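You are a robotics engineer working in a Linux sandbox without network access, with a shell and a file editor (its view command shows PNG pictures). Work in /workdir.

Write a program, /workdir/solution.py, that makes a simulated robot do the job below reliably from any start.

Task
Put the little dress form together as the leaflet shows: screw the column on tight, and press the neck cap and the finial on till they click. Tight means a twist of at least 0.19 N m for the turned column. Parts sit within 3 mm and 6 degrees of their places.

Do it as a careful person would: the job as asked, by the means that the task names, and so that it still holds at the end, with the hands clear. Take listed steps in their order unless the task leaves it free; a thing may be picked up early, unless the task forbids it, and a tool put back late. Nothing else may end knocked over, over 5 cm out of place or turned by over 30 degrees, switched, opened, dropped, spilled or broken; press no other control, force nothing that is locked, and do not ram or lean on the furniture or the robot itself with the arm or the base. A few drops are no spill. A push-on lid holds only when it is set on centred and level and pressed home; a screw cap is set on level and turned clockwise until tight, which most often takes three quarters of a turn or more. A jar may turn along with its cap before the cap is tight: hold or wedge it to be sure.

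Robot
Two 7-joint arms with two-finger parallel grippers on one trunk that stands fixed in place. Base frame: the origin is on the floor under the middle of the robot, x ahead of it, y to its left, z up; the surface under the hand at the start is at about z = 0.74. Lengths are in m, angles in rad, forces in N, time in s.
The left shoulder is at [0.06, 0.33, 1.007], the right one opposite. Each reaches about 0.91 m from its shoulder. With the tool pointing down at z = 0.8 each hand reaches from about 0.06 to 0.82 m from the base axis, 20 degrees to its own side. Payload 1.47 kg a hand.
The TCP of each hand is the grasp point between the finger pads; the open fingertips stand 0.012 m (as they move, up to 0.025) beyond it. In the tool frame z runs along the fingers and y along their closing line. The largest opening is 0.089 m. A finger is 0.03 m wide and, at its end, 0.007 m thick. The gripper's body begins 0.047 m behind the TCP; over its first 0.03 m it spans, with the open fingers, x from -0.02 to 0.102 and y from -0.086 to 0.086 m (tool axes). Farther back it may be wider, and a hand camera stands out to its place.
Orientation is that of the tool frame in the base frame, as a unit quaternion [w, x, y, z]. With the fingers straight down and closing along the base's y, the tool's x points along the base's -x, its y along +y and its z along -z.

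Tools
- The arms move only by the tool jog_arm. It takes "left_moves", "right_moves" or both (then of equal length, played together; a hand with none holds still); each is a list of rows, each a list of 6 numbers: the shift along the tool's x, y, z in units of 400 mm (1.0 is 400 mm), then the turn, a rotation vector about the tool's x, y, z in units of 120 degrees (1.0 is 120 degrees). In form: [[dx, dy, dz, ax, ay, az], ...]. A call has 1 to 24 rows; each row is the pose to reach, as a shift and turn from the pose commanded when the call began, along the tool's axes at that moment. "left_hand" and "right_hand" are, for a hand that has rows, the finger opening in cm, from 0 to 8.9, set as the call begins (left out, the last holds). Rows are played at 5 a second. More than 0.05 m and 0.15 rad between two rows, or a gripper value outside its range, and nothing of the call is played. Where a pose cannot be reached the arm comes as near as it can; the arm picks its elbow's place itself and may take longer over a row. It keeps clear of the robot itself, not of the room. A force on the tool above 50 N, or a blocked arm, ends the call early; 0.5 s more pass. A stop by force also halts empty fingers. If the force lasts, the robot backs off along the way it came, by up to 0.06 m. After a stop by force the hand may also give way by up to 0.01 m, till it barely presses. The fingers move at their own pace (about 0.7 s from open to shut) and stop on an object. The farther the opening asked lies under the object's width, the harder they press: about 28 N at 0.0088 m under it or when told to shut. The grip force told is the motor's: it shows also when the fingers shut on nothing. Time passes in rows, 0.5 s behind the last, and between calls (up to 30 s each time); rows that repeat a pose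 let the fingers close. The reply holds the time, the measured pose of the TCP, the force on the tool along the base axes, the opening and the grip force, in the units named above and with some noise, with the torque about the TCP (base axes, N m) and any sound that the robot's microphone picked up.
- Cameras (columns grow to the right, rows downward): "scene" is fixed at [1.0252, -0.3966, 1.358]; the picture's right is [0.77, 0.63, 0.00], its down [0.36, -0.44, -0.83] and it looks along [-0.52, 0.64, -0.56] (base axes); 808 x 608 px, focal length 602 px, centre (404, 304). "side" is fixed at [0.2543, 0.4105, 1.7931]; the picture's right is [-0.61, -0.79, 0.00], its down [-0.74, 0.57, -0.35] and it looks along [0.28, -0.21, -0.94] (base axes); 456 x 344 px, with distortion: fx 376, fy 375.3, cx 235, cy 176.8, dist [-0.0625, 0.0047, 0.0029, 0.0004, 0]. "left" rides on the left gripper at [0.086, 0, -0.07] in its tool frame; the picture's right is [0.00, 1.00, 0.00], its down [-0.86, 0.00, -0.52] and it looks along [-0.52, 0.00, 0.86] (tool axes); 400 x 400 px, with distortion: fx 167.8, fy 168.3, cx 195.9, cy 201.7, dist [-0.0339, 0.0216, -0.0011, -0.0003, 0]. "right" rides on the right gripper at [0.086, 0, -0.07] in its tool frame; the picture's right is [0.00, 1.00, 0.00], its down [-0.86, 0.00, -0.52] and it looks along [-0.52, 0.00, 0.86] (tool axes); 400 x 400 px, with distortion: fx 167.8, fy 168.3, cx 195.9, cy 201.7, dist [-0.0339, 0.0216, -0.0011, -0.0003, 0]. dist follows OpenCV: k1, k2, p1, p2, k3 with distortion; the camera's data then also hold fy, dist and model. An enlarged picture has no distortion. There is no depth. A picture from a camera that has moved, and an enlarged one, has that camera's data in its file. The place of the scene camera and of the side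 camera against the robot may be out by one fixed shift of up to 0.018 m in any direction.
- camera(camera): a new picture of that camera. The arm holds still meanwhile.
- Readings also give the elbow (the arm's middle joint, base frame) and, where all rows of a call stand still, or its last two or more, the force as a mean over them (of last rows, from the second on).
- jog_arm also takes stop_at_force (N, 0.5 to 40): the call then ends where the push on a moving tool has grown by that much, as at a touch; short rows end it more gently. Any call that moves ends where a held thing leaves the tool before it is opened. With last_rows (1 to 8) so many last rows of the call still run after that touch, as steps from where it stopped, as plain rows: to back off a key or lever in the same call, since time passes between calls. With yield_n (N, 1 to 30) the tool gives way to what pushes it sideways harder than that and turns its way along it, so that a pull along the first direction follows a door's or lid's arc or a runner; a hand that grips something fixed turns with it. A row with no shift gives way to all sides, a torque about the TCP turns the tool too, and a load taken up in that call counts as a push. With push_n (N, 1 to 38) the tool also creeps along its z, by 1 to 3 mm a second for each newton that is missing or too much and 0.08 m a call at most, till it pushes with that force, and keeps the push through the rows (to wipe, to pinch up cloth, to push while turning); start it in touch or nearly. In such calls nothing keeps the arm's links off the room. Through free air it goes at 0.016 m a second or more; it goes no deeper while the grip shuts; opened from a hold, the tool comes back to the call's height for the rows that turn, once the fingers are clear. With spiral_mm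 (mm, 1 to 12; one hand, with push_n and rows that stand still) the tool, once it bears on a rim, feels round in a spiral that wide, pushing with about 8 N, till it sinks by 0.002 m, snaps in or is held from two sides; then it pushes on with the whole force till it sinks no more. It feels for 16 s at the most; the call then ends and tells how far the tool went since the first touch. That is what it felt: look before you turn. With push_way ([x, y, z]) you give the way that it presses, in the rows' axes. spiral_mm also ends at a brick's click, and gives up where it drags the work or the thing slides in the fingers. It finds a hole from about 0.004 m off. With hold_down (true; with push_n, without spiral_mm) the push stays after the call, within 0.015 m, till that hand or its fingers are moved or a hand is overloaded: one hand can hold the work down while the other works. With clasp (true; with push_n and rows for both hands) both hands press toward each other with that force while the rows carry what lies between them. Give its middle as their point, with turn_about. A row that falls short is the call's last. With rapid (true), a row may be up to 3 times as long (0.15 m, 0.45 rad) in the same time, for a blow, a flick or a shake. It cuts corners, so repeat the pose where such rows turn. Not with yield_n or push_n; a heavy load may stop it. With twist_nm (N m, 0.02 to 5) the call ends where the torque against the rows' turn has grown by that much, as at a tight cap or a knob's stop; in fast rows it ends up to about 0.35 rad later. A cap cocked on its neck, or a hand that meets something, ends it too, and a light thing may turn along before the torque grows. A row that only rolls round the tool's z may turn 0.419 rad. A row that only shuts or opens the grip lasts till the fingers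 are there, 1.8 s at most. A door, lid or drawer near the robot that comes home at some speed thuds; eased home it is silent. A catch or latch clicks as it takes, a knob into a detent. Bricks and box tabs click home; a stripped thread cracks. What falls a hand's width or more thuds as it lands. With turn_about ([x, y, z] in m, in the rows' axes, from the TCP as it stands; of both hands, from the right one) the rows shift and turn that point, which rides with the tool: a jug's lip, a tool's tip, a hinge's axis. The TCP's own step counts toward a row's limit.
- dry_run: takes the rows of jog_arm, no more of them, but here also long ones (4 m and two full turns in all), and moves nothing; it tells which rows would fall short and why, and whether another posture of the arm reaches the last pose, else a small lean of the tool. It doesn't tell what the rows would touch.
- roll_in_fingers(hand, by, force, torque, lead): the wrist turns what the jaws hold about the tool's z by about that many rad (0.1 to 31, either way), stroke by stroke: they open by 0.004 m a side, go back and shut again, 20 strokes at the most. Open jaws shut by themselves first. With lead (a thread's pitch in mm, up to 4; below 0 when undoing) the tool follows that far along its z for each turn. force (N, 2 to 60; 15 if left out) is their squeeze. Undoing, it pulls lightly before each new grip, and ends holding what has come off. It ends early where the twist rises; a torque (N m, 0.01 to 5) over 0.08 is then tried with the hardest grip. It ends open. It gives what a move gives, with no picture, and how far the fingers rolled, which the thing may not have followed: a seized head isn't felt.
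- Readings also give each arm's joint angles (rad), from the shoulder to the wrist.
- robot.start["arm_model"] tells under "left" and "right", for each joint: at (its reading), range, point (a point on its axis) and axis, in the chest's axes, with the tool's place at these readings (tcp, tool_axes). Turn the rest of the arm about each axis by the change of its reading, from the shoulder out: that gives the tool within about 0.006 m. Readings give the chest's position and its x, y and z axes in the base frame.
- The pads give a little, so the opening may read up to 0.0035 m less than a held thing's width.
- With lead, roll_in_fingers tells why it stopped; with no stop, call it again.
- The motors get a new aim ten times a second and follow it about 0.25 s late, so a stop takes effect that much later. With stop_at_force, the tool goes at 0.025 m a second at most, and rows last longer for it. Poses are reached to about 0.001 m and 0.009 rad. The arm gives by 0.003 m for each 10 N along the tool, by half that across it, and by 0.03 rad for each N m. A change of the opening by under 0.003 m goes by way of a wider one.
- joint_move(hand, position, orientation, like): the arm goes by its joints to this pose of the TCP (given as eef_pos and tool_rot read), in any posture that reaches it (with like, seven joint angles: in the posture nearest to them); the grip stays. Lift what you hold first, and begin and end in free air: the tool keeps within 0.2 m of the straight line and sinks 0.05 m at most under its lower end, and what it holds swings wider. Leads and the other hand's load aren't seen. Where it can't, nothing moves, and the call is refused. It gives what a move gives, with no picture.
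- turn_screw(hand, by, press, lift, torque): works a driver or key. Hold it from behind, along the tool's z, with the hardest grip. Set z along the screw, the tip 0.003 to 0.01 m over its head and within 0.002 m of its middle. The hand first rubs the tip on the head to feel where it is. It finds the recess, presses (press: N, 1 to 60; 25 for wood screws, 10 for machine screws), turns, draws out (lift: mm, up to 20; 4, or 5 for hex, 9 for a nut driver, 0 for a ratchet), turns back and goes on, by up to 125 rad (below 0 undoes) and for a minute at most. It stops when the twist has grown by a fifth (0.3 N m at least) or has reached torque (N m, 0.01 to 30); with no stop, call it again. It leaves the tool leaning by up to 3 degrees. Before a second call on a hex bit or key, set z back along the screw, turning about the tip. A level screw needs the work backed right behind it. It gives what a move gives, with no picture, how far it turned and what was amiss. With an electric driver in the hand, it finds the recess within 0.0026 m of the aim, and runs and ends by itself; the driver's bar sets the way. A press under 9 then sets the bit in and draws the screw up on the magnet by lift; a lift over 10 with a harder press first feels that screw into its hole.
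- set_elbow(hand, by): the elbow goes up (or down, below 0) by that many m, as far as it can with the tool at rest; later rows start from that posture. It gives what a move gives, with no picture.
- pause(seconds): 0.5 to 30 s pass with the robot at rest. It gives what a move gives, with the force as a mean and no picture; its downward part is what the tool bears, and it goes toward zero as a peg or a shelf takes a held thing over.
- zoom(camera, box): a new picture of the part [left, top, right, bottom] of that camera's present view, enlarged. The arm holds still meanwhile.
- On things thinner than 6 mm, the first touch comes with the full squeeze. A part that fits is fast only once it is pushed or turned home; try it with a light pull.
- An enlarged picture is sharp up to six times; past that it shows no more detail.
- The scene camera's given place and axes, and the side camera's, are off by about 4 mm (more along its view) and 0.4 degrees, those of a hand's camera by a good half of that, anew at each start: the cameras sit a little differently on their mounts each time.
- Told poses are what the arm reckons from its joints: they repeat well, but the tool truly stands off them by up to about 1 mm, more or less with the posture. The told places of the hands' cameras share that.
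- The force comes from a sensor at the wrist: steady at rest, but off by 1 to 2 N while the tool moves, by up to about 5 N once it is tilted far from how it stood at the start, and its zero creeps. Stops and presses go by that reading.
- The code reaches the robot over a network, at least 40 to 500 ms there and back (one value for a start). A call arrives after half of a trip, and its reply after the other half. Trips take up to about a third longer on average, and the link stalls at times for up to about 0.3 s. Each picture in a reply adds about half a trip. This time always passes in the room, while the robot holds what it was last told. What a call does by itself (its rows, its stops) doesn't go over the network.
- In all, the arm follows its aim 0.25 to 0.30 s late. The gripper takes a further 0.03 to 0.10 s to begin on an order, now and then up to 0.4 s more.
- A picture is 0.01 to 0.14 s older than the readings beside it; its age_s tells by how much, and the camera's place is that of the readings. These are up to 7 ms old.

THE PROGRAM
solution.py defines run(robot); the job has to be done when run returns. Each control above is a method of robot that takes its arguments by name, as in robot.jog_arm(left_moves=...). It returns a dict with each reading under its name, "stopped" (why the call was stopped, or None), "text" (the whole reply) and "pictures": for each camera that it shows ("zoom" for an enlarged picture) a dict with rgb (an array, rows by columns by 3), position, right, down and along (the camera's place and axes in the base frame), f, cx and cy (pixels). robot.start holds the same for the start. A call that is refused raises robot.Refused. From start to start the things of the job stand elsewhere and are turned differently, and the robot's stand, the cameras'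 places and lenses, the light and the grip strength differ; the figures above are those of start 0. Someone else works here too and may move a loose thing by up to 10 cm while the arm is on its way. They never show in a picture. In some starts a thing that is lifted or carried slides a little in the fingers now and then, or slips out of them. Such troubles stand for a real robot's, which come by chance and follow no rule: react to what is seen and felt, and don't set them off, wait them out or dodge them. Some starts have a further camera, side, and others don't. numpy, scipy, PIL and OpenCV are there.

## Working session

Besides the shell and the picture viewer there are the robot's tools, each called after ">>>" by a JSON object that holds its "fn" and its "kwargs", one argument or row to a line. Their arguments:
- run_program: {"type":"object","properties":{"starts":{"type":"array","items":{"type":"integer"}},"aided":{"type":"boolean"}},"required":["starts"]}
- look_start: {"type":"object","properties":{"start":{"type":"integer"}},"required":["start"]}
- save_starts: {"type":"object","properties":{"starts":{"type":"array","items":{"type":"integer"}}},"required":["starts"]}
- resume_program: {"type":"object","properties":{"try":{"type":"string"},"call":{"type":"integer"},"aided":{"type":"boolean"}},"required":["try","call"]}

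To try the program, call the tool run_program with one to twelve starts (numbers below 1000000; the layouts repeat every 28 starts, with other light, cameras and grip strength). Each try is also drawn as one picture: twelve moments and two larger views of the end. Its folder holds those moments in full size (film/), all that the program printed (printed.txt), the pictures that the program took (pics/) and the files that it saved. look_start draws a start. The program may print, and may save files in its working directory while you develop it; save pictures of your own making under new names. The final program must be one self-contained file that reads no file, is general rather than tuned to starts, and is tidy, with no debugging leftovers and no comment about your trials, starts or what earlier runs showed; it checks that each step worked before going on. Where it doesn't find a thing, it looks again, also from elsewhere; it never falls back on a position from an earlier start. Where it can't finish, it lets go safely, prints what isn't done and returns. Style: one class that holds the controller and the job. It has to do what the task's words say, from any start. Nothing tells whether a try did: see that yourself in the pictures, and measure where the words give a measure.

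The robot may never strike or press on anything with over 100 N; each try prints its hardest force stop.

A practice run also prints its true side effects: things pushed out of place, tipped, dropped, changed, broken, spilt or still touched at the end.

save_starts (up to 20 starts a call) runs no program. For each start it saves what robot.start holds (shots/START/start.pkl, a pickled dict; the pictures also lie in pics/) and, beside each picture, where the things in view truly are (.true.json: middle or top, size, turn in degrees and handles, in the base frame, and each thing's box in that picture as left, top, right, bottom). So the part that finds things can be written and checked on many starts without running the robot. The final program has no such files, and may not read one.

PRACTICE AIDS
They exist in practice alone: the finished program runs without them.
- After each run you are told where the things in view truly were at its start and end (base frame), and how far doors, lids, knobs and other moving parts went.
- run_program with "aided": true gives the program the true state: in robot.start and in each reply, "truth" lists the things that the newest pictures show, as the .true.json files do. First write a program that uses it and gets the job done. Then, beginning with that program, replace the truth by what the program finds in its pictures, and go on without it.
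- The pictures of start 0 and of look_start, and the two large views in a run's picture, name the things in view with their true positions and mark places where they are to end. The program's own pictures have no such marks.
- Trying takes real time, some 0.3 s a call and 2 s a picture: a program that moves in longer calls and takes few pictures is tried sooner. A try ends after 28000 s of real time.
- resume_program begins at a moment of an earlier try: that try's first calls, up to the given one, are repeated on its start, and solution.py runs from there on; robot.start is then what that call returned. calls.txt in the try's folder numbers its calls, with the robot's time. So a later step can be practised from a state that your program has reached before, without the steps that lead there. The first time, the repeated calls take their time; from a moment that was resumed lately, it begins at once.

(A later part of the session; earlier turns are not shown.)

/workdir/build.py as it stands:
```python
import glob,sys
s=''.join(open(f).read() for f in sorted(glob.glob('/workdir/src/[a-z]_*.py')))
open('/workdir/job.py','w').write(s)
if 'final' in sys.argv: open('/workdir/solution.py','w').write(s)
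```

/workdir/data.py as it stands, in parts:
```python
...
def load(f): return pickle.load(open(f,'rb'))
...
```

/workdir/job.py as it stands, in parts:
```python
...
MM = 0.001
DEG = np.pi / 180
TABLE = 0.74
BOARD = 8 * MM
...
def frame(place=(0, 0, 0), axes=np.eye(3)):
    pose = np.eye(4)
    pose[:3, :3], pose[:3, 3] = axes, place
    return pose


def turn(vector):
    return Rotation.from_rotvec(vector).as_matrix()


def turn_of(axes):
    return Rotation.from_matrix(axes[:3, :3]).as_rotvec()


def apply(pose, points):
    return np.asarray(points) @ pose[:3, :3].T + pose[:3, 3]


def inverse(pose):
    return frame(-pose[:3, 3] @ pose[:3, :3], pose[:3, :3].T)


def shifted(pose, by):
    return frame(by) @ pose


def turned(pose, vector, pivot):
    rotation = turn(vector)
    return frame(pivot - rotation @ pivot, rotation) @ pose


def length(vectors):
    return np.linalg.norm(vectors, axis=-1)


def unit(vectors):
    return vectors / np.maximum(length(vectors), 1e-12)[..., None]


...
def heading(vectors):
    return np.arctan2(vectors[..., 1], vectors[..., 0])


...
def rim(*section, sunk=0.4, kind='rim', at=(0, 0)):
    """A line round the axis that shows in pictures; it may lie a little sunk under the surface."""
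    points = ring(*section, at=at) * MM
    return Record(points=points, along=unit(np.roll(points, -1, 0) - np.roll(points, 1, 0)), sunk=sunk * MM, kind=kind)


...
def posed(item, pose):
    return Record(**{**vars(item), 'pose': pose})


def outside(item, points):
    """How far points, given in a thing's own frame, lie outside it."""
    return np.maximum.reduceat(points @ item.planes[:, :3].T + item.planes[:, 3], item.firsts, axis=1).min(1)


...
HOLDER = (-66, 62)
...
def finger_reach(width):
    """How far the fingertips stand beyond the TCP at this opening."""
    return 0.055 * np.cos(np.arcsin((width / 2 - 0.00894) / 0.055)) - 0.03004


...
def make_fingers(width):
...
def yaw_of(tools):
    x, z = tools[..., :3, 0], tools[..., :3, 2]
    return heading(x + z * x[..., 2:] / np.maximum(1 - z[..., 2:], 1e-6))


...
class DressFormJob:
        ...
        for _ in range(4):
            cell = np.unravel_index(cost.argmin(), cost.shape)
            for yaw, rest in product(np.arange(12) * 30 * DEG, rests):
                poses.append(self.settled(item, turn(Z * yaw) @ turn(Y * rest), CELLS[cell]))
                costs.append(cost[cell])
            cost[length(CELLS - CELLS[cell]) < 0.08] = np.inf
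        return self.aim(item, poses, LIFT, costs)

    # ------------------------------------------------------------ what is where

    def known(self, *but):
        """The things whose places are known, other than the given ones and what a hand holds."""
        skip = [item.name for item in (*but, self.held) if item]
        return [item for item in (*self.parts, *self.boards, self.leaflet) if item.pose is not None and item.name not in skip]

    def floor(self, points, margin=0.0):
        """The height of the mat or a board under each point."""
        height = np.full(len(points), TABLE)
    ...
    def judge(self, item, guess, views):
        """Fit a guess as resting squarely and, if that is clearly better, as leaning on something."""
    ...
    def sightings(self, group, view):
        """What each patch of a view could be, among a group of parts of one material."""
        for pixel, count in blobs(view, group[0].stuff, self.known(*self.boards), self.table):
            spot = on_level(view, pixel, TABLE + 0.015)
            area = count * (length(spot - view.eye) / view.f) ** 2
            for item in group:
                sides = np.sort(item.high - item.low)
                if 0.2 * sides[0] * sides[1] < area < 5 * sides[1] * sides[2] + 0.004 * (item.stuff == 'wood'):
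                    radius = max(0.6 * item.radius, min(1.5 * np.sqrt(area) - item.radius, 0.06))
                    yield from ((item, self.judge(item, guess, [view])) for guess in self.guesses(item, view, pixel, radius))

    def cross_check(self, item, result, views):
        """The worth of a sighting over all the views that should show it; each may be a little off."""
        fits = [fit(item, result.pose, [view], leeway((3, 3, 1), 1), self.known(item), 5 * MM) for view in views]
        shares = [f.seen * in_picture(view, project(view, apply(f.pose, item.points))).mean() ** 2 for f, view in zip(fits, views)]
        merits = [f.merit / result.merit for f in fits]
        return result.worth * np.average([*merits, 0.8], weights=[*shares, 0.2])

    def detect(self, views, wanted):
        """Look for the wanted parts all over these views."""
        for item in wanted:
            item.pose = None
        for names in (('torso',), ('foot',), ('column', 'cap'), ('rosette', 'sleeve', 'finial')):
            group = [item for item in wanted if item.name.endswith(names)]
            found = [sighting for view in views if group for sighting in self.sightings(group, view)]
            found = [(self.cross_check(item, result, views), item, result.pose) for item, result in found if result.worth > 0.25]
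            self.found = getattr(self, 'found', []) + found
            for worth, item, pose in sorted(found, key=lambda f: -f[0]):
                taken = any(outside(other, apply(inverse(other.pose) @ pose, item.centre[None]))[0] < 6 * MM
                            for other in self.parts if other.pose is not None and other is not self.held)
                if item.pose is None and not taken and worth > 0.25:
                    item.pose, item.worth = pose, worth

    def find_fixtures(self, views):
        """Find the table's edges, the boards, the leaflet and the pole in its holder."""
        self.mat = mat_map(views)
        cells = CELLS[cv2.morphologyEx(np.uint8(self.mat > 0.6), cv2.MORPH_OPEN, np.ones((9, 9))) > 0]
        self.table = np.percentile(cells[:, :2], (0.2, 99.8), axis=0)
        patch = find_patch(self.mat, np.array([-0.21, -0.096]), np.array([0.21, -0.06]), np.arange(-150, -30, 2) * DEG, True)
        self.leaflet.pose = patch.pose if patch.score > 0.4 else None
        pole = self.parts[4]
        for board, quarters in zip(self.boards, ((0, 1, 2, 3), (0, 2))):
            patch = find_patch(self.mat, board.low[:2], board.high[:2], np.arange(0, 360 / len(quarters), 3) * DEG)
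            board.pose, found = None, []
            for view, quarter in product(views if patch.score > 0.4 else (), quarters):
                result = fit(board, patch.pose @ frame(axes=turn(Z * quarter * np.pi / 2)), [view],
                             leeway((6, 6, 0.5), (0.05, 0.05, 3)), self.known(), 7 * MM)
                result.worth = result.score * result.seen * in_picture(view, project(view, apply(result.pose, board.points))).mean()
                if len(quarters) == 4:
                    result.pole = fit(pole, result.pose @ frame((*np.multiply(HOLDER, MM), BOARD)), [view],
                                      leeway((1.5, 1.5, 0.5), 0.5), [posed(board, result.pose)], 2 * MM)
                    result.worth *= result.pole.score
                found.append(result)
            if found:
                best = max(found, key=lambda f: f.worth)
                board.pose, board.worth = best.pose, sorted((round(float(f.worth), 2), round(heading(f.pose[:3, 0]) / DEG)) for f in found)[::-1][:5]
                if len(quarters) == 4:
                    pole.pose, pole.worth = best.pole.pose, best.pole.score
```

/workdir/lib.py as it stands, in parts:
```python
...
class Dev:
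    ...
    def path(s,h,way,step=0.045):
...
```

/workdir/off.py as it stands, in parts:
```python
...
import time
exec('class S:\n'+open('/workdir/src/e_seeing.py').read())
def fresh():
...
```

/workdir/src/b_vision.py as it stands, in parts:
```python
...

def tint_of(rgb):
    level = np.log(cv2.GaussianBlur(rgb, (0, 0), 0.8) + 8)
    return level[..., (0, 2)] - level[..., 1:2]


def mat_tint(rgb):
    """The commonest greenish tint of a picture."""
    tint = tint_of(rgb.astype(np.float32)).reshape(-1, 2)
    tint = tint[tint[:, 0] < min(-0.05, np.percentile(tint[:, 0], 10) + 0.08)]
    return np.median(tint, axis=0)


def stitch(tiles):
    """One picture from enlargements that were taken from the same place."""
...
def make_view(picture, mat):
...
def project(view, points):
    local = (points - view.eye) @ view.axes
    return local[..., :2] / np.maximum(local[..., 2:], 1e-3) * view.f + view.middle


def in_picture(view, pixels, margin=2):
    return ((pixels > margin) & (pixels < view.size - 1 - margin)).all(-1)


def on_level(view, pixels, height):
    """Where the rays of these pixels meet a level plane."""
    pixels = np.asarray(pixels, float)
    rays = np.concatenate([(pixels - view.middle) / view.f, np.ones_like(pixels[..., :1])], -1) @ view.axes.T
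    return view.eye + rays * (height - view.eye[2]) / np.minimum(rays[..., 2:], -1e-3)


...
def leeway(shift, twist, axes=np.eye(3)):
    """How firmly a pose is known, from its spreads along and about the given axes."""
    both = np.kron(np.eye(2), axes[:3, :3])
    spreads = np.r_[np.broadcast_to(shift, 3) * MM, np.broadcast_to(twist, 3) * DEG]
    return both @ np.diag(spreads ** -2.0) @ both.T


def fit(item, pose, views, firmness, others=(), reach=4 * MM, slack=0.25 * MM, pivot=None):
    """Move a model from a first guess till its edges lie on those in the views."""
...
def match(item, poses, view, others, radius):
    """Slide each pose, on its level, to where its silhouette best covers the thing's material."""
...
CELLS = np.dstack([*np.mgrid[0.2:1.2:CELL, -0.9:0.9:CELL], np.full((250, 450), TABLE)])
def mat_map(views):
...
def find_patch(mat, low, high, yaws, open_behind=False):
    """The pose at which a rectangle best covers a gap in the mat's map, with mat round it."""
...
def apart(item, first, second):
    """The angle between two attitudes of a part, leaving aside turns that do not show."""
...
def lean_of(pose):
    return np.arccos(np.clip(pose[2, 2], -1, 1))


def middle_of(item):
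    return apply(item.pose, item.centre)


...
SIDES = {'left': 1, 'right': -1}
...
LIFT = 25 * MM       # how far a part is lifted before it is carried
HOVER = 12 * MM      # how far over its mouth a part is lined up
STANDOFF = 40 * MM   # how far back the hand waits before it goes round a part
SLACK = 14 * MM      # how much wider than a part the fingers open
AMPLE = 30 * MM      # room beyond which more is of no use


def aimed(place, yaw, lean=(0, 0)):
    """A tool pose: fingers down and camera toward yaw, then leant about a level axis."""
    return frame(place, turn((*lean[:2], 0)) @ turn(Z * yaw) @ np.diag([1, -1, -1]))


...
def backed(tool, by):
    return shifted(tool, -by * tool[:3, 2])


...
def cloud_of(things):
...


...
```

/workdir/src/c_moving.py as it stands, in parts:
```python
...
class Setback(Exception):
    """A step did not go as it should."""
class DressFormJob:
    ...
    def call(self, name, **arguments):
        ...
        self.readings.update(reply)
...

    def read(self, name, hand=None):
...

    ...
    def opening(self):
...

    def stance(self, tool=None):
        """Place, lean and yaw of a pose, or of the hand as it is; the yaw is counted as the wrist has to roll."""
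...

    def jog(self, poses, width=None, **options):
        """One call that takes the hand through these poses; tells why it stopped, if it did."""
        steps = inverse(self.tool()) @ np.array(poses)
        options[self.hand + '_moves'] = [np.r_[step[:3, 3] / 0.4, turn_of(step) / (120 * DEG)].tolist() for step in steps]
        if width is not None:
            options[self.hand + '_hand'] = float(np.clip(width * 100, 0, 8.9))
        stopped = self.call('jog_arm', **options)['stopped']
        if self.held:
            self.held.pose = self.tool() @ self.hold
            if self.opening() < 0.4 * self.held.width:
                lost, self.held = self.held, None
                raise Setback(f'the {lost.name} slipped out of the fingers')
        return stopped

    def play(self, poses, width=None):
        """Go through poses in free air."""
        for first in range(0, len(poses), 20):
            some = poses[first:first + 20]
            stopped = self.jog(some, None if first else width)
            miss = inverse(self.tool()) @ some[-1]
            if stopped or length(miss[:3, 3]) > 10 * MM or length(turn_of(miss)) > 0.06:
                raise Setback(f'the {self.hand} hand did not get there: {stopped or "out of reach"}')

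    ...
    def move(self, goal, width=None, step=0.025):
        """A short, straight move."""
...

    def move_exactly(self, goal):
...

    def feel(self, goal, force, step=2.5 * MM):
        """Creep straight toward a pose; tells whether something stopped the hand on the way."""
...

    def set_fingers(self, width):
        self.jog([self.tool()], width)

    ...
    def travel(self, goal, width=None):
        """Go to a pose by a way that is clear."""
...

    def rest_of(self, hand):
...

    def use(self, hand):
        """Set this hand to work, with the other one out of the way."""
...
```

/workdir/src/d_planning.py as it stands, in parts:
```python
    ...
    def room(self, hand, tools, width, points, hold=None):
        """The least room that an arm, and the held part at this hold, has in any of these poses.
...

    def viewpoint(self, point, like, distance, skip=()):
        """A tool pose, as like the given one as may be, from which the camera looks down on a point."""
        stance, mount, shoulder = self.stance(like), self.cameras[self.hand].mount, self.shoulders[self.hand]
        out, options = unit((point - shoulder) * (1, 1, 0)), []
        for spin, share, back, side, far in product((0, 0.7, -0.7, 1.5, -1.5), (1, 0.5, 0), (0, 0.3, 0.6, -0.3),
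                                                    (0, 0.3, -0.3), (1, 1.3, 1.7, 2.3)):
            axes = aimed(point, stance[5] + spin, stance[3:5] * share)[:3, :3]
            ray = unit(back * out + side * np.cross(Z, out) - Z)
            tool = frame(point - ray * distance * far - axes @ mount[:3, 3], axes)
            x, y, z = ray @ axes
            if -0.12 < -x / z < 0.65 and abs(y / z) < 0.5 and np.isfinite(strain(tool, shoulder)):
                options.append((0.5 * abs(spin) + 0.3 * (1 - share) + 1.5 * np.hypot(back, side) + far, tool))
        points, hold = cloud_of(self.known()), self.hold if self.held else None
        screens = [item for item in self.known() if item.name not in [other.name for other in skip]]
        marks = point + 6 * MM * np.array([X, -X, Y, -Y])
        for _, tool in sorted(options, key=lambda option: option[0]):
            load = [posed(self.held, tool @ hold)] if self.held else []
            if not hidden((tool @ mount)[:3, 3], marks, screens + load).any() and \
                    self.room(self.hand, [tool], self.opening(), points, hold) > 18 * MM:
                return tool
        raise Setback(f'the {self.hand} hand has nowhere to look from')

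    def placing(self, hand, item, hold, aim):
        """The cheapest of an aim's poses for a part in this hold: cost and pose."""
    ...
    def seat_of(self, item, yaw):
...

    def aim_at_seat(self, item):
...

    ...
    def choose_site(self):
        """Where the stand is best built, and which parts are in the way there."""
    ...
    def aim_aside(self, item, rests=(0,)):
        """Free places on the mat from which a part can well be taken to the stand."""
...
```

```bash
cd /workdir && ls runs | tr '\n' ' '; echo; sed -n '108,150p' runs/007_start11/calls.txt | cut -c1-210; grep -n "push_n\|twist" runs/00[4-7]_start11/printed.txt | cut -c1-330 | tail -22; python - <<'E'
import sys; sys.path.insert(0,'/workdir')
import glob,pickle
from job import *
for f in sorted(glob.glob('runs/011_start29/v*_tile*.pkl'))[::4]:
    d=pickle.load(open(f,'rb')); h=d['cam']; st=d['st']; R=Rotation.from_quat(np.roll(st[h+'_tool_rot'],-1)).as_matrix(); T=frame(st[h+'_eef_pos'],R)
    print(h,T[:3,3].round(3),yaw_of(T).round(2),R[:,2].round(2),st[h+'_elbow'],d['rgb'].shape)
E
```

```text
001_start0 003_start8 004_start1 005_start1 005_start4 006_start11 006_start3 007_start11 008_start11 009_start11 010_start0 010_start13 011_start0 011_start10 011_start2 011_start29 011_start34 011_start35 011_start37 011_start4 011_start40 011_start41 011_start5 011_start8 012_start11 012_start3 012_start30 012_start32 012_start38 012_start57 012_start59 012_start67 
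108 166.7 s jog_arm
109 167.2 s camera
110 169.5 s jog_arm
111 173.1 s jog_arm
112 174.3 s jog_arm
113 178.8 s jog_arm
114 179.3 s camera
115 181.2 s jog_arm
116 184.8 s jog_arm
117 186.1 s jog_arm
118 190.1 s jog_arm
119 190.6 s camera
120 192.6 s jog_arm
121 196.3 s jog_arm
122 197.6 s jog_arm
123 199.9 s jog_arm
124 200.3 s camera
125 201.9 s pause
126 203.3 s jog_arm
127 204.7 s pause
128 206.0 s jog_arm
129 207.4 s pause
130 208.7 s jog_arm
131 210.1 s pause
132 211.4 s jog_arm
133 212.8 s pause
134 213.2 s camera
135 215.1 s jog_arm
136 217.0 s jog_arm
137 217.5 s camera
138 218.1 s zoom
runs/006_start11/printed.txt:23:#97 jog_arm {'push_n': 8, 'spiral_mm': 4} | t: 157.1 | left_eef_pos: [0.5225, -0.0606, 0.8287] | left_tool_rot: [0.001, 0.944, -0.33, 0.003] | left_wrist_force: [-0.5, -0.4, 7.9] | left_mean force: [-0.66, -0.09, 7.96] | left_wrist_torque: [-0.05, -0.08, -0.02] | left_grip_width: 0.0259 | left_fin
runs/007_start11/printed.txt:2:#98 jog_arm left {'push_n': 8, 'twist_nm': 0.12} | t: 143.8 eef_pos:[0.5217,-0.0619,0.8287] wrist_force:[0.0,-0.5,5.0] wrist_torque:[0.13,-0.06,0.03] grip_width:0.0259 finger_force:27.9
runs/007_start11/printed.txt:9:#103 jog_arm left {'push_n': 8, 'twist_nm': 0.12} | t: 155.1 eef_pos:[0.521,-0.0622,0.824] wrist_force:[-2.9,1.6,7.9] wrist_torque:[0.13,0.06,0.03] grip_width:0.0266 finger_force:27.5
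runs/007_start11/printed.txt:16:#108 jog_arm left {'push_n': 8, 'twist_nm': 0.12} | t: 166.7 eef_pos:[0.5201,-0.0622,0.8184] wrist_force:[-3.3,0.7,9.1] wrist_torque:[0.12,-0.02,0.02] grip_width:0.0266 finger_force:28.7
runs/007_start11/printed.txt:23:#113 jog_arm left {'push_n': 8, 'twist_nm': 0.12} | t: 178.8 eef_pos:[0.5197,-0.0621,0.8127] wrist_force:[-2.6,1.4,7.5] wrist_torque:[0.16,0.1,0.02] grip_width:0.0266 finger_force:28.3
runs/007_start11/printed.txt:30:#118 jog_arm left {'push_n': 8, 'twist_nm': 0.12} | t: 190.1 eef_pos:[0.5197,-0.0624,0.8064] wrist_force:[-3.0,0.8,7.4] wrist_torque:[0.09,0.06,0.02] grip_width:0.0266 finger_force:28.2
runs/007_start11/printed.txt:37:#123 jog_arm left {'push_n': 8, 'twist_nm': 0.12} | t: 199.9 eef_pos:[0.5217,-0.0626,0.8009] wrist_force:[-0.3,0.0,0.1] wrist_torque:[-0.02,0.02,0.0] grip_width:0.0266 finger_force:28.0 stopped in row 7 (left hand): the torque grew by the amount asked; the commanded pose is now the measured one
runs/007_start11/printed.txt:42:#126 jog_arm left {'push_n': 15} | t: 203.3 eef_pos:[0.5237,-0.0641,0.8006] wrist_force:[-3.5,1.7,13.1] wrist_torque:[0.18,0.14,0.1] grip_width:0.0263 finger_force:28.7
runs/007_start11/printed.txt:45:#128 jog_arm left {'push_n': 15} | t: 206.0 eef_pos:[0.5244,-0.0644,0.8004] wrist_force:[-2.6,2.8,13.5] wrist_torque:[0.06,0.15,0.11] grip_width:0.0263 finger_force:27.9
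runs/007_start11/printed.txt:48:#130 jog_arm left {'push_n': 15} | t: 208.7 eef_pos:[0.5246,-0.0648,0.8003] wrist_force:[-2.7,2.5,15.2] wrist_torque:[0.13,0.06,0.16] grip_width:0.0263 finger_force:27.4
runs/007_start11/printed.txt:51:#132 jog_arm left {'push_n': 15} | t: 211.4 eef_pos:[0.5249,-0.0649,0.8] wrist_force:[-2.9,0.9,15.3] wrist_torque:[0.17,0.06,0.2] grip_width:0.0263 finger_force:28.1
left [0.52 0.26 1.08] -0.0 [ 0.17 -0.   -0.99] [0.0611, 0.3451, 1.304] (400, 400, 3)
left [0.36  0.158 1.06 ] 0.25 [ 0.59  0.15 -0.8 ] [-0.1042, 0.395, 1.2459] (400, 400, 3)
right [ 0.521 -0.261  1.08 ] -0.01 [ 0.17 -0.   -0.99] [0.06, -0.339, 1.305] (400, 400, 3)
right [ 0.36 -0.16  1.06] -0.25 [ 0.58 -0.15 -0.8 ] [-0.119, -0.379, 1.2401] (400, 400, 3)
```

```bash
cd /workdir && python - <<'E'
p='src/c_moving.py'; s=open(p).read()
a=s.index("    def jog(self"); b=s.index("    def play(self")
s=s[:a]+'''    def send(self, steps, width=None, **options):
        """One call that takes the hand by these shifts and turns; tells why it stopped, if it did."""
        options[self.hand + '_moves'] = (np.array(steps) / np.repeat((0.4, 120 * DEG), 3)).tolist()
        if width is not None:
            options[self.hand + '_hand'] = float(np.clip(width * 100, 0, 8.9))
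        stopped = self.call('jog_arm', **options)['stopped']
        if self.held:
            self.held.pose = self.tool() @ self.hold
            if self.opening() < 0.4 * self.held.width:
                lost, self.held = self.held, None
                raise Setback(f'the {lost.name} slipped out of the fingers')
        return stopped

    def jog(self, poses, width=None, **options):
        return self.send([np.r_[step[:3, 3], turn_of(step)] for step in inverse(self.tool()) @ np.array(poses)], width, **options)

    def roll(self, by, step, **options):
        """Roll the tool about its own z; seen from behind, above zero is clockwise."""
        return self.send([(0, 0, 0, 0, 0, angle) for angle in np.linspace(0, by, int(abs(by) / step) + 2)[1:]], **options)

'''+s[b:]
s=s.replace("self.jog([self.tool()], width)","self.send([np.zeros(6)], width)")
open(p,'w').write(s)

p='src/d_planning.py'; s=open(p).read()
s=s.replace("def viewpoint(self, point, like, distance, skip=()):","def viewpoint(self, point, like, distance):")
s=s.replace("        screens = [item for item in self.known() if item.name not in [other.name for other in skip]]\n","")
s=s.replace("marks = point + 6 * MM * np.array([X, -X, Y, -Y])","marks = point + 6 * MM * np.array([X, -X, Y, -Y]) + Z * 2 * MM")
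s=s.replace("marks, screens + load)","marks, self.known() + load)")
open(p,'w').write(s)

p='src/e_seeing.py'; s=open(p).read()
a=s.index("    def detect(self")
s=s[:a]+'''    def detect(self, views, wanted):
        """Look for the wanted parts all over these views."""
        for item in wanted:
            item.pose = None
        for names in KINDS:
            group, found = [item for item in wanted if item.name.endswith(names)], []
            for view in views if group else ():
                for patch in self.sightings(group, view):
                    top = max(result.worth for _, result in patch)
                    found += [(self.cross_check(item, result, views) * (result.worth / top) ** 2, item, result.pose)
                              for item, result in patch if result.worth > max(0.25, 0.6 * top)]
            for worth, item, pose in sorted(found, key=lambda f: -f[0]):
                taken = any(outside(other, apply(inverse(other.pose) @ pose, item.centre[None]))[0] < 4 * MM
                            for other in self.parts if other.pose is not None and other is not self.held)
                if item.pose is None and not taken and worth > 0.25:
                    item.pose = pose

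    def find_fixtures(self, views, wide_views):
        """Find the table's edges, the boards, the leaflet and the pole in its holder."""
        shown = cv2.morphologyEx(np.uint8(mat_map(views + wide_views) > 0.6), cv2.MORPH_OPEN, np.ones((9, 9)))
        self.table = np.percentile(CELLS[shown > 0][:, :2], (0.2, 99.8), axis=0)
        mat, pole = mat_map(views), self.parts[4]
        patch = find_patch(mat, np.array([-0.21, -0.096]), np.array([0.21, -0.06]), np.arange(-150, -30, 2) * DEG, True)
        self.leaflet.pose = patch.pose if patch.score > 0.4 else None
        for board, quarters in zip(self.boards, ((0, 1, 2, 3), (0, 2))):
            patch = find_patch(mat, board.low[:2], board.high[:2], np.arange(0, 360 / len(quarters), 3) * DEG)
            board.pose, found = None, []
            for view, quarter in product(views if patch.score > 0.4 else (), quarters):
                result = fit(board, patch.pose @ frame(axes=turn(Z * quarter * np.pi / 2)), [view],
                             leeway((6, 6, 0.5), (0.05, 0.05, 3)), self.known(), 7 * MM)
                result.worth = result.score * result.seen * share_in(view, posed(board, result.pose))
                if len(quarters) == 4:
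                    result.pole = fit(pole, result.pose @ frame((*np.multiply(HOLDER, MM), BOARD)), [view],
                                      leeway((1.5, 1.5, 0.5), 0.5), [posed(board, result.pose)], 2 * MM)
                    result.worth *= result.pole.score
                found.append(result)
            if found:
                best = max(found, key=lambda f: f.worth)
                board.pose = best.pose
                if len(quarters) == 4:
                    pole.pose = best.pole.pose

    # ------------------------------------------------------------ looking

    def enlarge(self, box):
        picture = self.call('zoom', camera=self.hand, box=[int(side) for side in box])['pictures']['zoom']
        return dict(picture, position=picture['position'] + self.tool()[:3, :3] @ self.cameras[self.hand].error)

    def view_of(self, picture):
        view = make_view(picture, self.cameras[self.hand].mat)
        view.hand = [posed(make_fingers(self.held.width if self.held else self.opening()), self.tool())]
        view.hand += [posed(self.held, self.held.pose)] if self.held else []
        return view

    def look(self, points, margin):
        """An enlarged view of these points and a margin round them."""
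        camera = self.cameras[self.hand]
        lens, local = camera.lens, apply(inverse(self.tool() @ camera.mount), points)
        depth = np.maximum(local[:, 2:], 0.04)
        rays = np.clip(local[:, :2] / depth, -1.1, 1.1)
        spread = (rays ** 2).sum(1, keepdims=True)
        pixels = rays * (1 + lens['dist'][0] * spread + lens['dist'][1] * spread ** 2) * lens['f'] + (lens['cx'], lens['cy'])
        low, high = (pixels - margin * lens['f'] / depth).min(0), (pixels + margin * lens['f'] / depth).max(0)
        size = len(lens['rgb'])
        half = int(np.clip((high - low).max() / 2, size / 12 + 1, size / 3))
        middle = np.clip((low + high) / 2, half, size - half).round()
        return self.view_of(self.enlarge([*middle - half, *middle + half]))

    def calibrate(self):
        """Find how the camera truly sits, from where it shows the fingers; gives a wide view as well."""
        camera = self.cameras[self.hand]
        self.travel(aimed((0.55, 0.22 * SIDES[self.hand], 1.06), 0) @ frame(axes=turn(Y * 0.7)), 0.07)
        wide = self.enlarge([0, 0, *camera.lens['rgb'].shape[1::-1]])
        camera.mat = mat_tint(wide['rgb'])
        tool, fingers = self.tool(), make_fingers(self.opening())
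        view = self.look(apply(tool, [(0.008, 0, 0.012)]), 0.055)
        result = fit(fingers, tool, [view], leeway(3, 0.01), reach=8 * MM)
        result = fit(fingers, result.pose, [view], leeway(2, 0.01), reach=2 * MM)
        camera.error = camera.error - apply(inverse(tool) @ result.pose, fingers.centre) + fingers.centre
        return self.view_of(wide)

    def overview(self, places):
        """Views of the table from these places: x, y, z, yaw and tilt, as they are for the left hand."""
        views, side, lens = [], SIDES[self.hand], self.cameras[self.hand].lens
        tile, middle = int(0.75 * lens['f']), int(lens['cx'])
        for x, y, z, yaw, tilt in places:
            tool = aimed((x, y * side, z), yaw * side) @ frame(axes=turn(Y * tilt))
            if self.room(self.hand, [tool], self.opening(), cloud_of(self.known())) > 20 * MM:
                self.travel(tool)
                corners = product((middle - tile + 2, middle), (0, tile - 2))
                views.append(self.view_of(stitch([self.enlarge((u, v, u + tile, v + tile)) for u, v in corners])))
        return views

    def hands(self):
        return sorted(SIDES, key=lambda hand: hand != self.hand)

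    def survey(self):
        views, wide_views = [], []
        for hand in self.hands():
            self.use(hand)
            wide_views.append(self.calibrate())
            views += self.overview(SURVEYS[0])
        self.find_fixtures(views, wide_views)
        self.detect(views, [item for item in self.parts if item.stuff != 'steel'])

    def search(self, item):
        """Find a part again: round where it was last, then all over the table from several places."""
        if item.pose is not None:
            spot, item.pose = middle_of(item) * (1, 1, 0) + Z * TABLE, None
            self.travel(self.viewpoint(spot, aimed(spot, heading(spot - self.shoulders[self.hand])), 0.26))
            self.detect([self.look(spot[None], 0.15)], [item])
        for places in SURVEYS:
            if item.pose is None:
                views, loose = [], [other for other in self.parts[self.placed:] if other.stuff != 'steel' or other is item]
                for hand in self.hands():
                    self.use(hand)
                    views += self.overview(places)
                before = [other.pose for other in loose]
                self.detect(views, loose)
                for other, pose in zip(loose, before):
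                    other.pose = pose if other.pose is None else other.pose
        if item.pose is None:
            raise Setback(f'the {item.name} is nowhere to be seen')

    def touch_up(self, view, but):
        """Correct the places of the loose things that a close view shows."""
        for item in self.known(but, self.leaflet, *self.parts[:self.placed]):
            if share_in(view, item) > 0.3:
                result = fit(item, item.pose, [view], leeway((3, 3, 0.3), (0.1, 0.1, 1)), self.known(item), 5 * MM)
                if result.score > 0.55 and result.seen > 0.5:
                    item.pose = result.pose

    def recognise(self, item, view):
        """How a part may lie, best first, if a close view shows it where it is thought to be."""
        pose, item.pose = item.pose, None
        pixel, radius = project(view, apply(pose, item.centre)), max(12 * MM, 0.3 * item.radius)
        if item.stuff == 'steel':
            found = [self.judge(item, Record(pose=shifted(pose, MM * np.r_[offset, 0]), overlap=1), [view])
                     for offset in product((-4, 0, 4), repeat=2)]
            rivals = []
        else:
            guesses = match(item, [pose], view, self.known(*self.boards), radius) + self.guesses(item, view, pixel, radius)
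            found = [self.judge(item, guess, [view]) for guess in guesses]
            names = next(names for names in KINDS if item.name.endswith(names))
            rivals = [(self.judge(other, guess, [view]), other) for other in self.parts[self.placed:]
                      if other is not item and other.name.endswith(names) for guess in self.guesses(other, view, pixel, radius)]
        found.sort(key=lambda result: -result.worth)
        result, rival = max(rivals, key=lambda rival: rival[0].worth, default=(Record(worth=0), None))
        if result.worth > max(0.4, 1.2 * found[0].worth):
            item.pose, rival.pose = rival.pose, result.pose
            raise Setback(f'what was taken for the {item.name} is the {rival.name}')
        item.pose = found[0].pose if found[0].worth > 0.35 else pose
        return [result for result in found[:4] if result.worth > max(0.35, 0.7 * found[0].worth)]

    def confirm(self, item, guesses, views):
        """Settle how a part lies from two views; tells whether it is as the first guess had it."""
        found = [self.judge(item, guess, views) for guess in guesses]
        best = max(found, key=lambda result: result.worth * (1.06 if result is found[0] else 1))
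        if fit(item, best.pose, views[-1:], leeway(0.5, 0.5), self.known(item), 1.5 * MM).score < 0.3:
            raise Setback(f'the {item.name} is no longer where it was')
        same = best is found[0] and apart(item, best.pose, item.pose) < 8 * DEG
        item.pose = best.pose
        return same

    def measure_hold(self, view):
        """Find how the held part sits in the fingers; it may have slid down or swung about their closing line."""
        item, tool, others = self.held, self.tool(), self.known()
        pose, closing = tool @ self.hold, tool[:3, 1]
        line = np.vstack(item.grips)
        pad = line[length(apply(self.hold, line) - Z * (finger_reach(item.width) - 8 * MM)).argmin()]
        down = unit(closing * closing[2] - Z)
        shifts = leeway((0.5, 0.3, 3), 1, np.c_[np.cross(closing, down), closing, down])[:3, :3]

        def attempt(start, swung, reach):
            firmness = leeway(1, (0.2, swung, 2 if item.stuff == 'linen' else 0.2),
                              np.c_[np.cross(closing, start[:3, 2]), closing, start[:3, 2]])
            firmness[:3, :3] = shifts
            return fit(item, start, [view], firmness, others, reach, pivot=pad)

        best = attempt(pose, 0.3, 2.5 * MM)
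        loose = [attempt(best.pose, 6, 2.5 * MM)]
        if best.score < 0.7:
            loose += [attempt(shifted(turned(pose, closing * angle, apply(pose, pad)), down * slide), 6, 3 * MM)
                      for angle, slide in product(np.array([0, -8, 8, -20, 20, -40, 40]) * DEG, (0, 4 * MM, 9 * MM))]
        other = max(loose, key=lambda result: result.score * min(1, 2 * result.seen))
        best = other if other.score > best.score + 0.06 else best
        if best.score < 0.3:
            raise Setback(f'the {item.name} does not show in the fingers as it should')
        self.hold, item.pose = inverse(tool) @ best.pose, best.pose

    def find_foot(self, views, reach=5 * MM):
        """Fit the studded foot and move the whole stand with it; tells whether it was there."""
        foot, stand = self.parts[0], self.parts[:self.placed]
        result = fit(foot, foot.pose, views, leeway((3, 3, 0.4), (0.05, 0.05, 3)), self.known(), reach)
        if result.score > 0.45:
            self.move_stand(result.pose)
        return result.score > 0.45

    def move_stand(self, pose):
        change = pose @ inverse(self.parts[0].pose)
        for item in self.parts[:self.placed]:
            item.pose = change @ item.pose
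        self.site = pose

    def find_guide(self, guide, views):
        result = fit(guide, guide.pose, views, leeway((1.5, 1.5, 0.6), (0.1, 0.1, 2)), self.known(), 3 * MM, pivot=Z * guide.high[2])
        if result.score > 0.35:
            guide.pose = result.pose
        return result.score > 0.35
'''
s=s.replace('''        """What each patch of a view could be, among a group of parts of one material."""''','''        """For each patch of a view, what it could be among a group of parts of one material."""''')
s=s.replace('''            area = count * (length(spot - view.eye) / view.f) ** 2
''','''            area, found = count * (length(spot - view.eye) / view.f) ** 2, []
''')
s=s.replace('''                    yield from ((item, self.judge(item, guess, [view])) for guess in self.guesses(item, view, pixel, radius))
''','''                    found += [(item, self.judge(item, guess, [view])) for guess in self.guesses(item, view, pixel, radius)]
            if found:
                yield found
''')
s=s.replace("shares = [f.seen * in_picture(view, project(view, apply(f.pose, item.points))).mean() ** 2 for f, view in zip(fits, views)]","shares = [f.seen * share_in(view, posed(item, f.pose)) ** 2 for f, view in zip(fits, views)]")
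s=s.replace("\n    # ------------------------------------------------------------ what is where","    # ------------------------------------------------------------ what is where",1)
if not s.startswith('\n'): s='\n'+s
open(p,'w').write(s)

p='src/b_vision.py'; s=open(p).read()
s=s.replace('''def on_level(view''','''def share_in(view, item):
    return in_picture(view, project(view, apply(item.pose, item.points))).mean()


def on_level(view''')
s=s.replace('''

def tint_of(rgb):''','''
# Parts that may be taken for one another, by the ends of their names.
KINDS = (('torso',), ('foot',), ('column', 'cap'), ('rosette', 'sleeve', 'finial'))

# Sets of places from which the left hand looks over the table: x, y, z, yaw, tilt. The right hand's are their mirror.
SURVEYS = ([(0.52, 0.26, 1.08, 0, 0.17), (0.36, 0.16, 1.06, 0.25, 0.65)],
           [(0.5, 0.08, 1.09, 0, 0.3), (0.55, 0.36, 1.06, -0.5, 0.5), (0.64, 0.2, 1.04, 0, 0.35)])


def tint_of(rgb):''')
open(p,'w').write(s)
E
cat > src/f_job.py <<'E'

    # ------------------------------------------------------------ picking up

    def plan(self, item, to_seat):
        """A grasp and an aim for a part: its seat if that can be done, or else a better place or attitude on the mat."""
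        lean = lean_of(item.pose)
        lean = min(lean, np.pi - lean) if item.either_end else lean
        for cants in ((0,), np.array([-28, -14, 14, 28]) * DEG):
            aims = [self.aim_at_seat(item)] if to_seat and not (item.stuff == 'linen' and lean > 20 * DEG) else []
            aims += [self.aim_aside(item)] if item.stuff != 'steel' else []
            aims += [self.aim_aside(item, (np.pi / 2, -np.pi / 2))] if lean > 120 * DEG and item.ways is None else []
            for aim in aims:
                grasp = self.grasp(item, aim, cants)
                if grasp:
                    return grasp, aim
        return None, None

    def plan_or_clear(self, item, to_seat):
        """A plan for a part; where a neighbour leaves no room for any, that one is set aside first."""
        grasp, aim = self.plan(item, to_seat)
        if grasp:
            return grasp, aim
        loose = [other for other in self.parts[self.placed:] if other is not item and other.pose is not None]
        for other in sorted(loose, key=lambda other: length(middle_of(other) - middle_of(item)))[:3] if to_seat else ():
            if other.stuff != 'steel' and self.grasp(item, self.aim_aside(item), ignore=[other]):
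                self.carry(other, to_seat=False)
                raise Setback(f'the {other.name} was in the way of the {item.name}')
        self.search(item)
        raise Setback(f'there is no way to take the {item.name}')

    def approach(self, item, to_seat):
        """Bring the open hand before a part, having seen it from two sides; gives the grasp and the aim."""
        if item.pose is None:
            self.search(item)
        grasp, aim = self.plan_or_clear(item, to_seat)
        self.use(grasp.hand)
        corners = apply(item.pose, item.points)
        top = np.r_[middle_of(item)[:2], corners[:, 2].max()]
        self.travel(self.viewpoint(top, grasp.tool, 0.13), item.width + SLACK)
        view = self.look(corners, 35 * MM)
        guesses = self.recognise(item, view)
        if not guesses:
            self.search(item)
            raise Setback(f'the {item.name} was not where it had been seen')
        self.touch_up(view, but=item)
        grasp, aim = self.plan_or_clear(item, to_seat)
        if grasp.hand != self.hand:
            return None, None
        self.travel(backed(grasp.tool, STANDOFF))
        before = item.pose
        if not self.confirm(item, guesses, [view, self.look(apply(item.pose, item.points), 8 * MM)]):
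            return None, None
        grasp.tool = item.pose @ inverse(before) @ grasp.tool
        return grasp, aim

    def pick_up(self, item, grasp):
        """Close the fingers round a part and lift it."""
        self.refusals.append((self.hand, grasp.tool))
        self.move_exactly(backed(grasp.tool, STANDOFF - 5 * MM))
        self.feel(grasp.tool, 5, step=5 * MM)
        if length(self.tool()[:3, 3] - grasp.tool[:3, 3]) > 3 * MM:
            self.feel(grasp.tool, 7)
        if length(self.tool()[:3, 3] - grasp.tool[:3, 3]) > 3 * MM:
            raise Setback(f'the fingers met something on their way round the {item.name}')
        self.move_exactly(grasp.tool)
        miss = inverse(self.tool()) @ grasp.tool
        self.set_fingers(0)
        if not -4.5 * MM < self.opening() - item.width < 3 * MM:
            self.set_fingers(item.width + SLACK)
            raise Setback(f'the fingers did not close on the {item.name} as they should')
        self.refusals.pop()
        self.held, self.hold = item, frame(miss[:3, 3] * (1, 0, 1), turn(turn_of(miss) * Y)) @ grasp.hold
        self.move(shifted(self.tool(), Z * LIFT), step=0.01)
        self.measure_hold(self.look(apply(item.pose, item.points), 10 * MM))

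    # ------------------------------------------------------------ putting down

    def goal_for(self, aim):
        goal = self.placing(self.hand, self.held, self.hold, aim)[1]
        if goal is None:
            raise Setback(f'the {self.held.name} cannot be put there as it is held')
        return goal

    def above(self, goal):
        return self.held.pose[2, 3] - goal[2, 3]

    def let_go(self):
        item, self.held = self.held, None
        self.set_fingers(item.width + SLACK)
        self.move(backed(self.tool(), STANDOFF), step=0.015)

    def set_down(self, aim):
        """Stand the held part on the mat."""
        item, goal = self.held, self.goal_for(aim)
        self.travel(shifted(goal, Z * HOVER) @ inverse(self.hold))
        self.measure_hold(self.look(apply(item.pose, item.points), 10 * MM))
        self.move_exactly(shifted(goal, Z * 8 * MM) @ inverse(self.hold))
        self.feel(shifted(goal, -Z * 4 * MM) @ inverse(self.hold), 3, step=1.5 * MM)
        self.let_go()
        item.pose = shifted(goal, (item.pose - goal)[:3, 3] * (1, 1, 0))

    def find_stand(self, guide, like):
        """Look at the stand from above, and for it round about if it has been moved."""
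        foot = self.parts[0]
        for _ in range(3):
            top = apply(guide.pose, Z * guide.high[2])
            self.travel(self.viewpoint(top, like, 0.13))
            view = self.look(np.vstack([apply(foot.pose, foot.points), top]), 10 * MM)
            there = self.find_foot([view])
            if (there or self.placed > 6) and (guide is foot or self.find_guide(guide, [view])):
                return view
            if there:
                self.placed = self.parts.index(guide)
                raise Setback(f'the {guide.name} is not on the stand')
            self.travel(self.viewpoint(top, like, 0.22))
            view = self.look(foot.pose[None, :3, 3], 0.19)
            poses = [turned(foot.pose, Z * angle, foot.pose[:3, 3]) for angle in np.arange(-40, 41, 5) * DEG]
            found = match(foot, poses, view, self.known(*self.boards, *self.parts[:self.placed]), 0.11)[0]
            if found.overlap > 0.3:
                self.move_stand(found.pose)
        raise Setback('the stand is not where it was')

    def line_up(self, aim):
        """Bring the held part just over its seat, as seen from there; gives that seat."""
        item, foot, goal = self.held, self.parts[0], self.goal_for(aim)
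        guide, rise = self.parts[item.guide], Z * (item.mouth - item.seat + HOVER)
        above = self.find_stand(guide, shifted(goal, rise) @ inverse(self.hold))
        goal = self.goal_for(self.aim_at_seat(item))
        way = heading(goal[:3, 0]) - heading(foot.pose[:3, 0])
        self.travel(shifted(goal, rise) @ inverse(self.hold))
        for _ in range(3):
            marks = [apply(item.pose, item.points), apply(guide.pose, guide.points[guide.points[:, 2] > guide.high[2] - 0.042])]
            view = self.look(np.vstack(marks), 8 * MM)
            self.measure_hold(view)
            view.hand[-1].pose = item.pose
            if not (self.find_foot([above, view], 2 * MM) if guide is foot else self.find_guide(guide, [above, view])):
                raise Setback('the stand has shifted')
            goal = self.seat_of(item, heading(foot.pose[:3, 0]) + way)
            if length(item.pose[:3, 3] - goal[:3, 3] - rise) < 4 * MM and lean_of(item.pose) < 3 * DEG:
                break
            self.move(shifted(goal, rise) @ inverse(self.hold), step=0.01)
        return goal

    def lower(self, goal):
        """Lower the held part onto its seat, feeling round for the way in if it meets the rim."""
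        item, tool = self.held, goal @ inverse(self.hold)
        depth, aside = item.mouth - item.seat, unit(tool[:3, 1] * (1, 1, 0))
        for x, y in ((0, 0), (1.8, 0), (-1.8, 0), (0, 1.8), (0, -1.8), (3.6, 0), (-3.6, 0), (2.5, 2.5), (-2.5, 2.5),
                     (-2.5, -2.5), (2.5, -2.5)):
            offset = (x * np.cross(Z, aside) + y * aside) * MM
            if x or y:
                self.move(shifted(self.tool(), Z * (depth + 3 * MM - self.above(goal))))
            self.move_exactly(shifted(tool, offset + Z * (depth + 4 * MM)))
            bottom = shifted(tool, offset - Z * 5 * MM)
            self.feel(bottom, 4)
            if self.above(goal) < depth - 3.2 * MM:
                break
        else:
            raise Setback(f'the {item.name} does not go on')
        for force in (7, 11):
            if self.above(goal) > (5.5 * MM if item.joint else 1.5 * MM):
                self.feel(bottom, force, step=1.5 * MM)

    def press(self, goal):
        """Press the held part home till it clicks."""
        for force in (18, 28):
            if 'snap' not in self.heard:
                self.feel(shifted(self.tool(), -Z * (self.above(goal) + force * 0.45 * MM)), force, step=MM)
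        self.move(shifted(self.tool(), -Z * min(self.above(goal), 0)))
        if 'snap' not in self.heard:
            raise Setback(f'the {self.held.name} did not click')

    def free_sector(self):
        """How far the hand may roll back and on from where it is."""
        tool, points = self.tool(), cloud_of(self.known(*self.parts[:self.placed]))
        roll = self.stance()[5] - heading(tool[:3, 3] - self.shoulders[self.hand])
        ends = []
        for way in (-1, 1):
            angle = 0
            while -way * (roll - angle) < 2.45 and self.room(self.hand, [tool @ frame(axes=turn(Z * (angle + way * 0.1)))],
                                                             self.held.width + SLACK, points) > 8 * MM:
                angle += way * 0.1
            ends.append(angle)
        return ends

    def screw(self):
        """Turn the held column clockwise till it is tight, pressing on it so that the feet stay put."""
        item, start, height = self.held, self.tool(), self.held.pose[2, 3]
        back, on = self.free_sector()
        if on - back < 0.8:
            raise Setback('there is no room to turn the column')
        angle, turns, snug, zero = 0, 0, False, self.read('wrist_torque')[2]
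        while turns < 45:
            yaw = self.stance()[5]
            if not snug and on - angle > 0.05:
                snug = bool(self.roll(on - angle, 0.3, push_n=8, twist_nm=0.1))
            while snug and angle + yaw - self.stance()[5] < on:
                self.roll(0.08, 0.04, push_n=15)
                twist = abs(self.read('wrist_torque')[2] - zero)
                if twist > TIGHT:
                    self.roll(-0.03, 0.04, push_n=1)
                    return
                snug = twist > 0.04 or angle + yaw - self.stance()[5] < 0.5
            turns += yaw - self.stance()[5]
            sunk = min(turns * 0.18 * MM, 4 * MM)
            self.held = None
            self.set_fingers(item.width + 10 * MM)
            self.move(shifted(self.tool(), Z * (start[2, 3] - sunk - self.tool()[2, 3])))
            self.roll(back - angle - yaw + self.stance()[5], 0.4)
            self.set_fingers(0)
            self.held, angle = item, back
        raise Setback('the column does not get tight')

    def check_seated(self, item):
        """See that a part that has been let go sits where it should."""
        guide = self.parts[item.guide or 0]
        view = self.look(np.vstack([apply(other.pose, other.points) for other in (item, guide)]), 10 * MM)
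        if item is not guide:
            self.find_guide(guide, [view])
            item.pose = self.seat_of(item, heading(item.pose[:3, 0]))
        result = fit(item, item.pose, [view], leeway((3, 3, 0.5) if item is guide else (0.5, 0.5, 3), (0.3, 0.3, 3)), self.known(), 3 * MM)
        raised = (result.pose - item.pose)[2, 3]
        if result.score < 0.35 or raised > 3 * MM:
            item.pose = result.pose
            raise Setback(f'the {item.name} does not sit right')
        item.pose = shifted(result.pose, -Z * raised)

    def fit_on(self, aim):
        """Put the held part on the stand, in the way that its joint asks."""
        item = self.held
        if item.guide is None:
            self.set_down(aim)
        else:
            goal = self.line_up(aim)
            self.heard = ''
            self.lower(goal)
            if item.joint == 'snap':
                self.press(goal)
            elif item.joint == 'thread':
                self.screw()
            self.let_go()
            item.pose = shifted(goal, (item.pose - goal)[:3, 3] * (1, 1, 0))
        self.check_seated(item)
        self.placed += 1

    # ------------------------------------------------------------ the whole

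    def carry(self, item, to_seat):
        """Take a part one stage on: to its seat, or to a place on the mat."""
        grasp, aim = self.approach(item, to_seat)
        if grasp:
            self.pick_up(item, grasp)
            (self.fit_on if aim.seat else self.set_down)(aim)

    def start_stand(self):
        """Choose and clear a site, and put the studded foot there."""
        foot = self.parts[0]
        if foot.pose is None:
            self.search(foot)
        in_the_way = self.choose_site()
        if in_the_way:
            self.carry(in_the_way[0], to_seat=False)
        elif length((self.site - foot.pose)[:2, 3]) > MM or lean_of(foot.pose) > 1.5 * DEG:
            self.carry(foot, to_seat=True)
        else:
            self.placed = 1

    def recover(self):
        """After a setback: put down what is held, open the hand and draw it back."""
        if self.held:
            try:
                self.set_down(self.aim_aside(self.held))
                return
            except Setback:
                self.held = None
        self.set_fingers(max(self.opening(), 0.03))
        self.jog(self.line(backed(self.tool(), 25 * MM), 0.01))
        self.call('pause', seconds=1)

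    def get_ready(self):
        for hand in SIDES:
            self.hand, tool = hand, self.tool(hand)
            self.move(frame(self.rest_of(hand)[:3, 3], tool[:3, :3]), step=0.04)
        for hand in SIDES:
            self.hand = hand
            self.travel(self.rest_of(hand))

    def assemble(self):
        self.get_ready()
        self.survey()
        tries = {}
        while self.placed < len(self.parts):
            item = self.parts[self.placed]
            tries[item.name] = tries.get(item.name, 0) + 1
            if tries[item.name] > 12:
                break
            try:
                self.carry(item, to_seat=True) if self.placed else self.start_stand()
            except Setback as setback:
                print(f'Setback: {setback}.')
                self.recover()
        self.travel(self.rest_of(self.hand))
        left = [item.name for item in self.parts[self.placed:]]
        print(f'Not done: {", ".join(left)}.' if left else 'The dress form is together.')


def run(robot):
    DressFormJob(robot).assemble()
E
python - <<'E'
p='/workdir/src/b_vision.py'; s=open(p).read()
s=s.replace("AMPLE = 30 * MM      # room beyond which more is of no use\n","AMPLE = 30 * MM      # room beyond which more is of no use\nTIGHT = 0.26         # the twist at which the column is left, in N m\n")
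open(p,'w').write(s)
E
python build.py; python -m pyflakes job.py 2>&1 | head; python - <<'E'
import json,glob
d=json.load(open(glob.glob('/workdir/shots/8/pics/*scene.true.json')[0])); print([t for t in d if 'linen' in t['name']] if isinstance(d,list) else d.keys())
E
```

```text
python3.13: No module named pyflakes
dict_keys(['time_s', 'things'])
```

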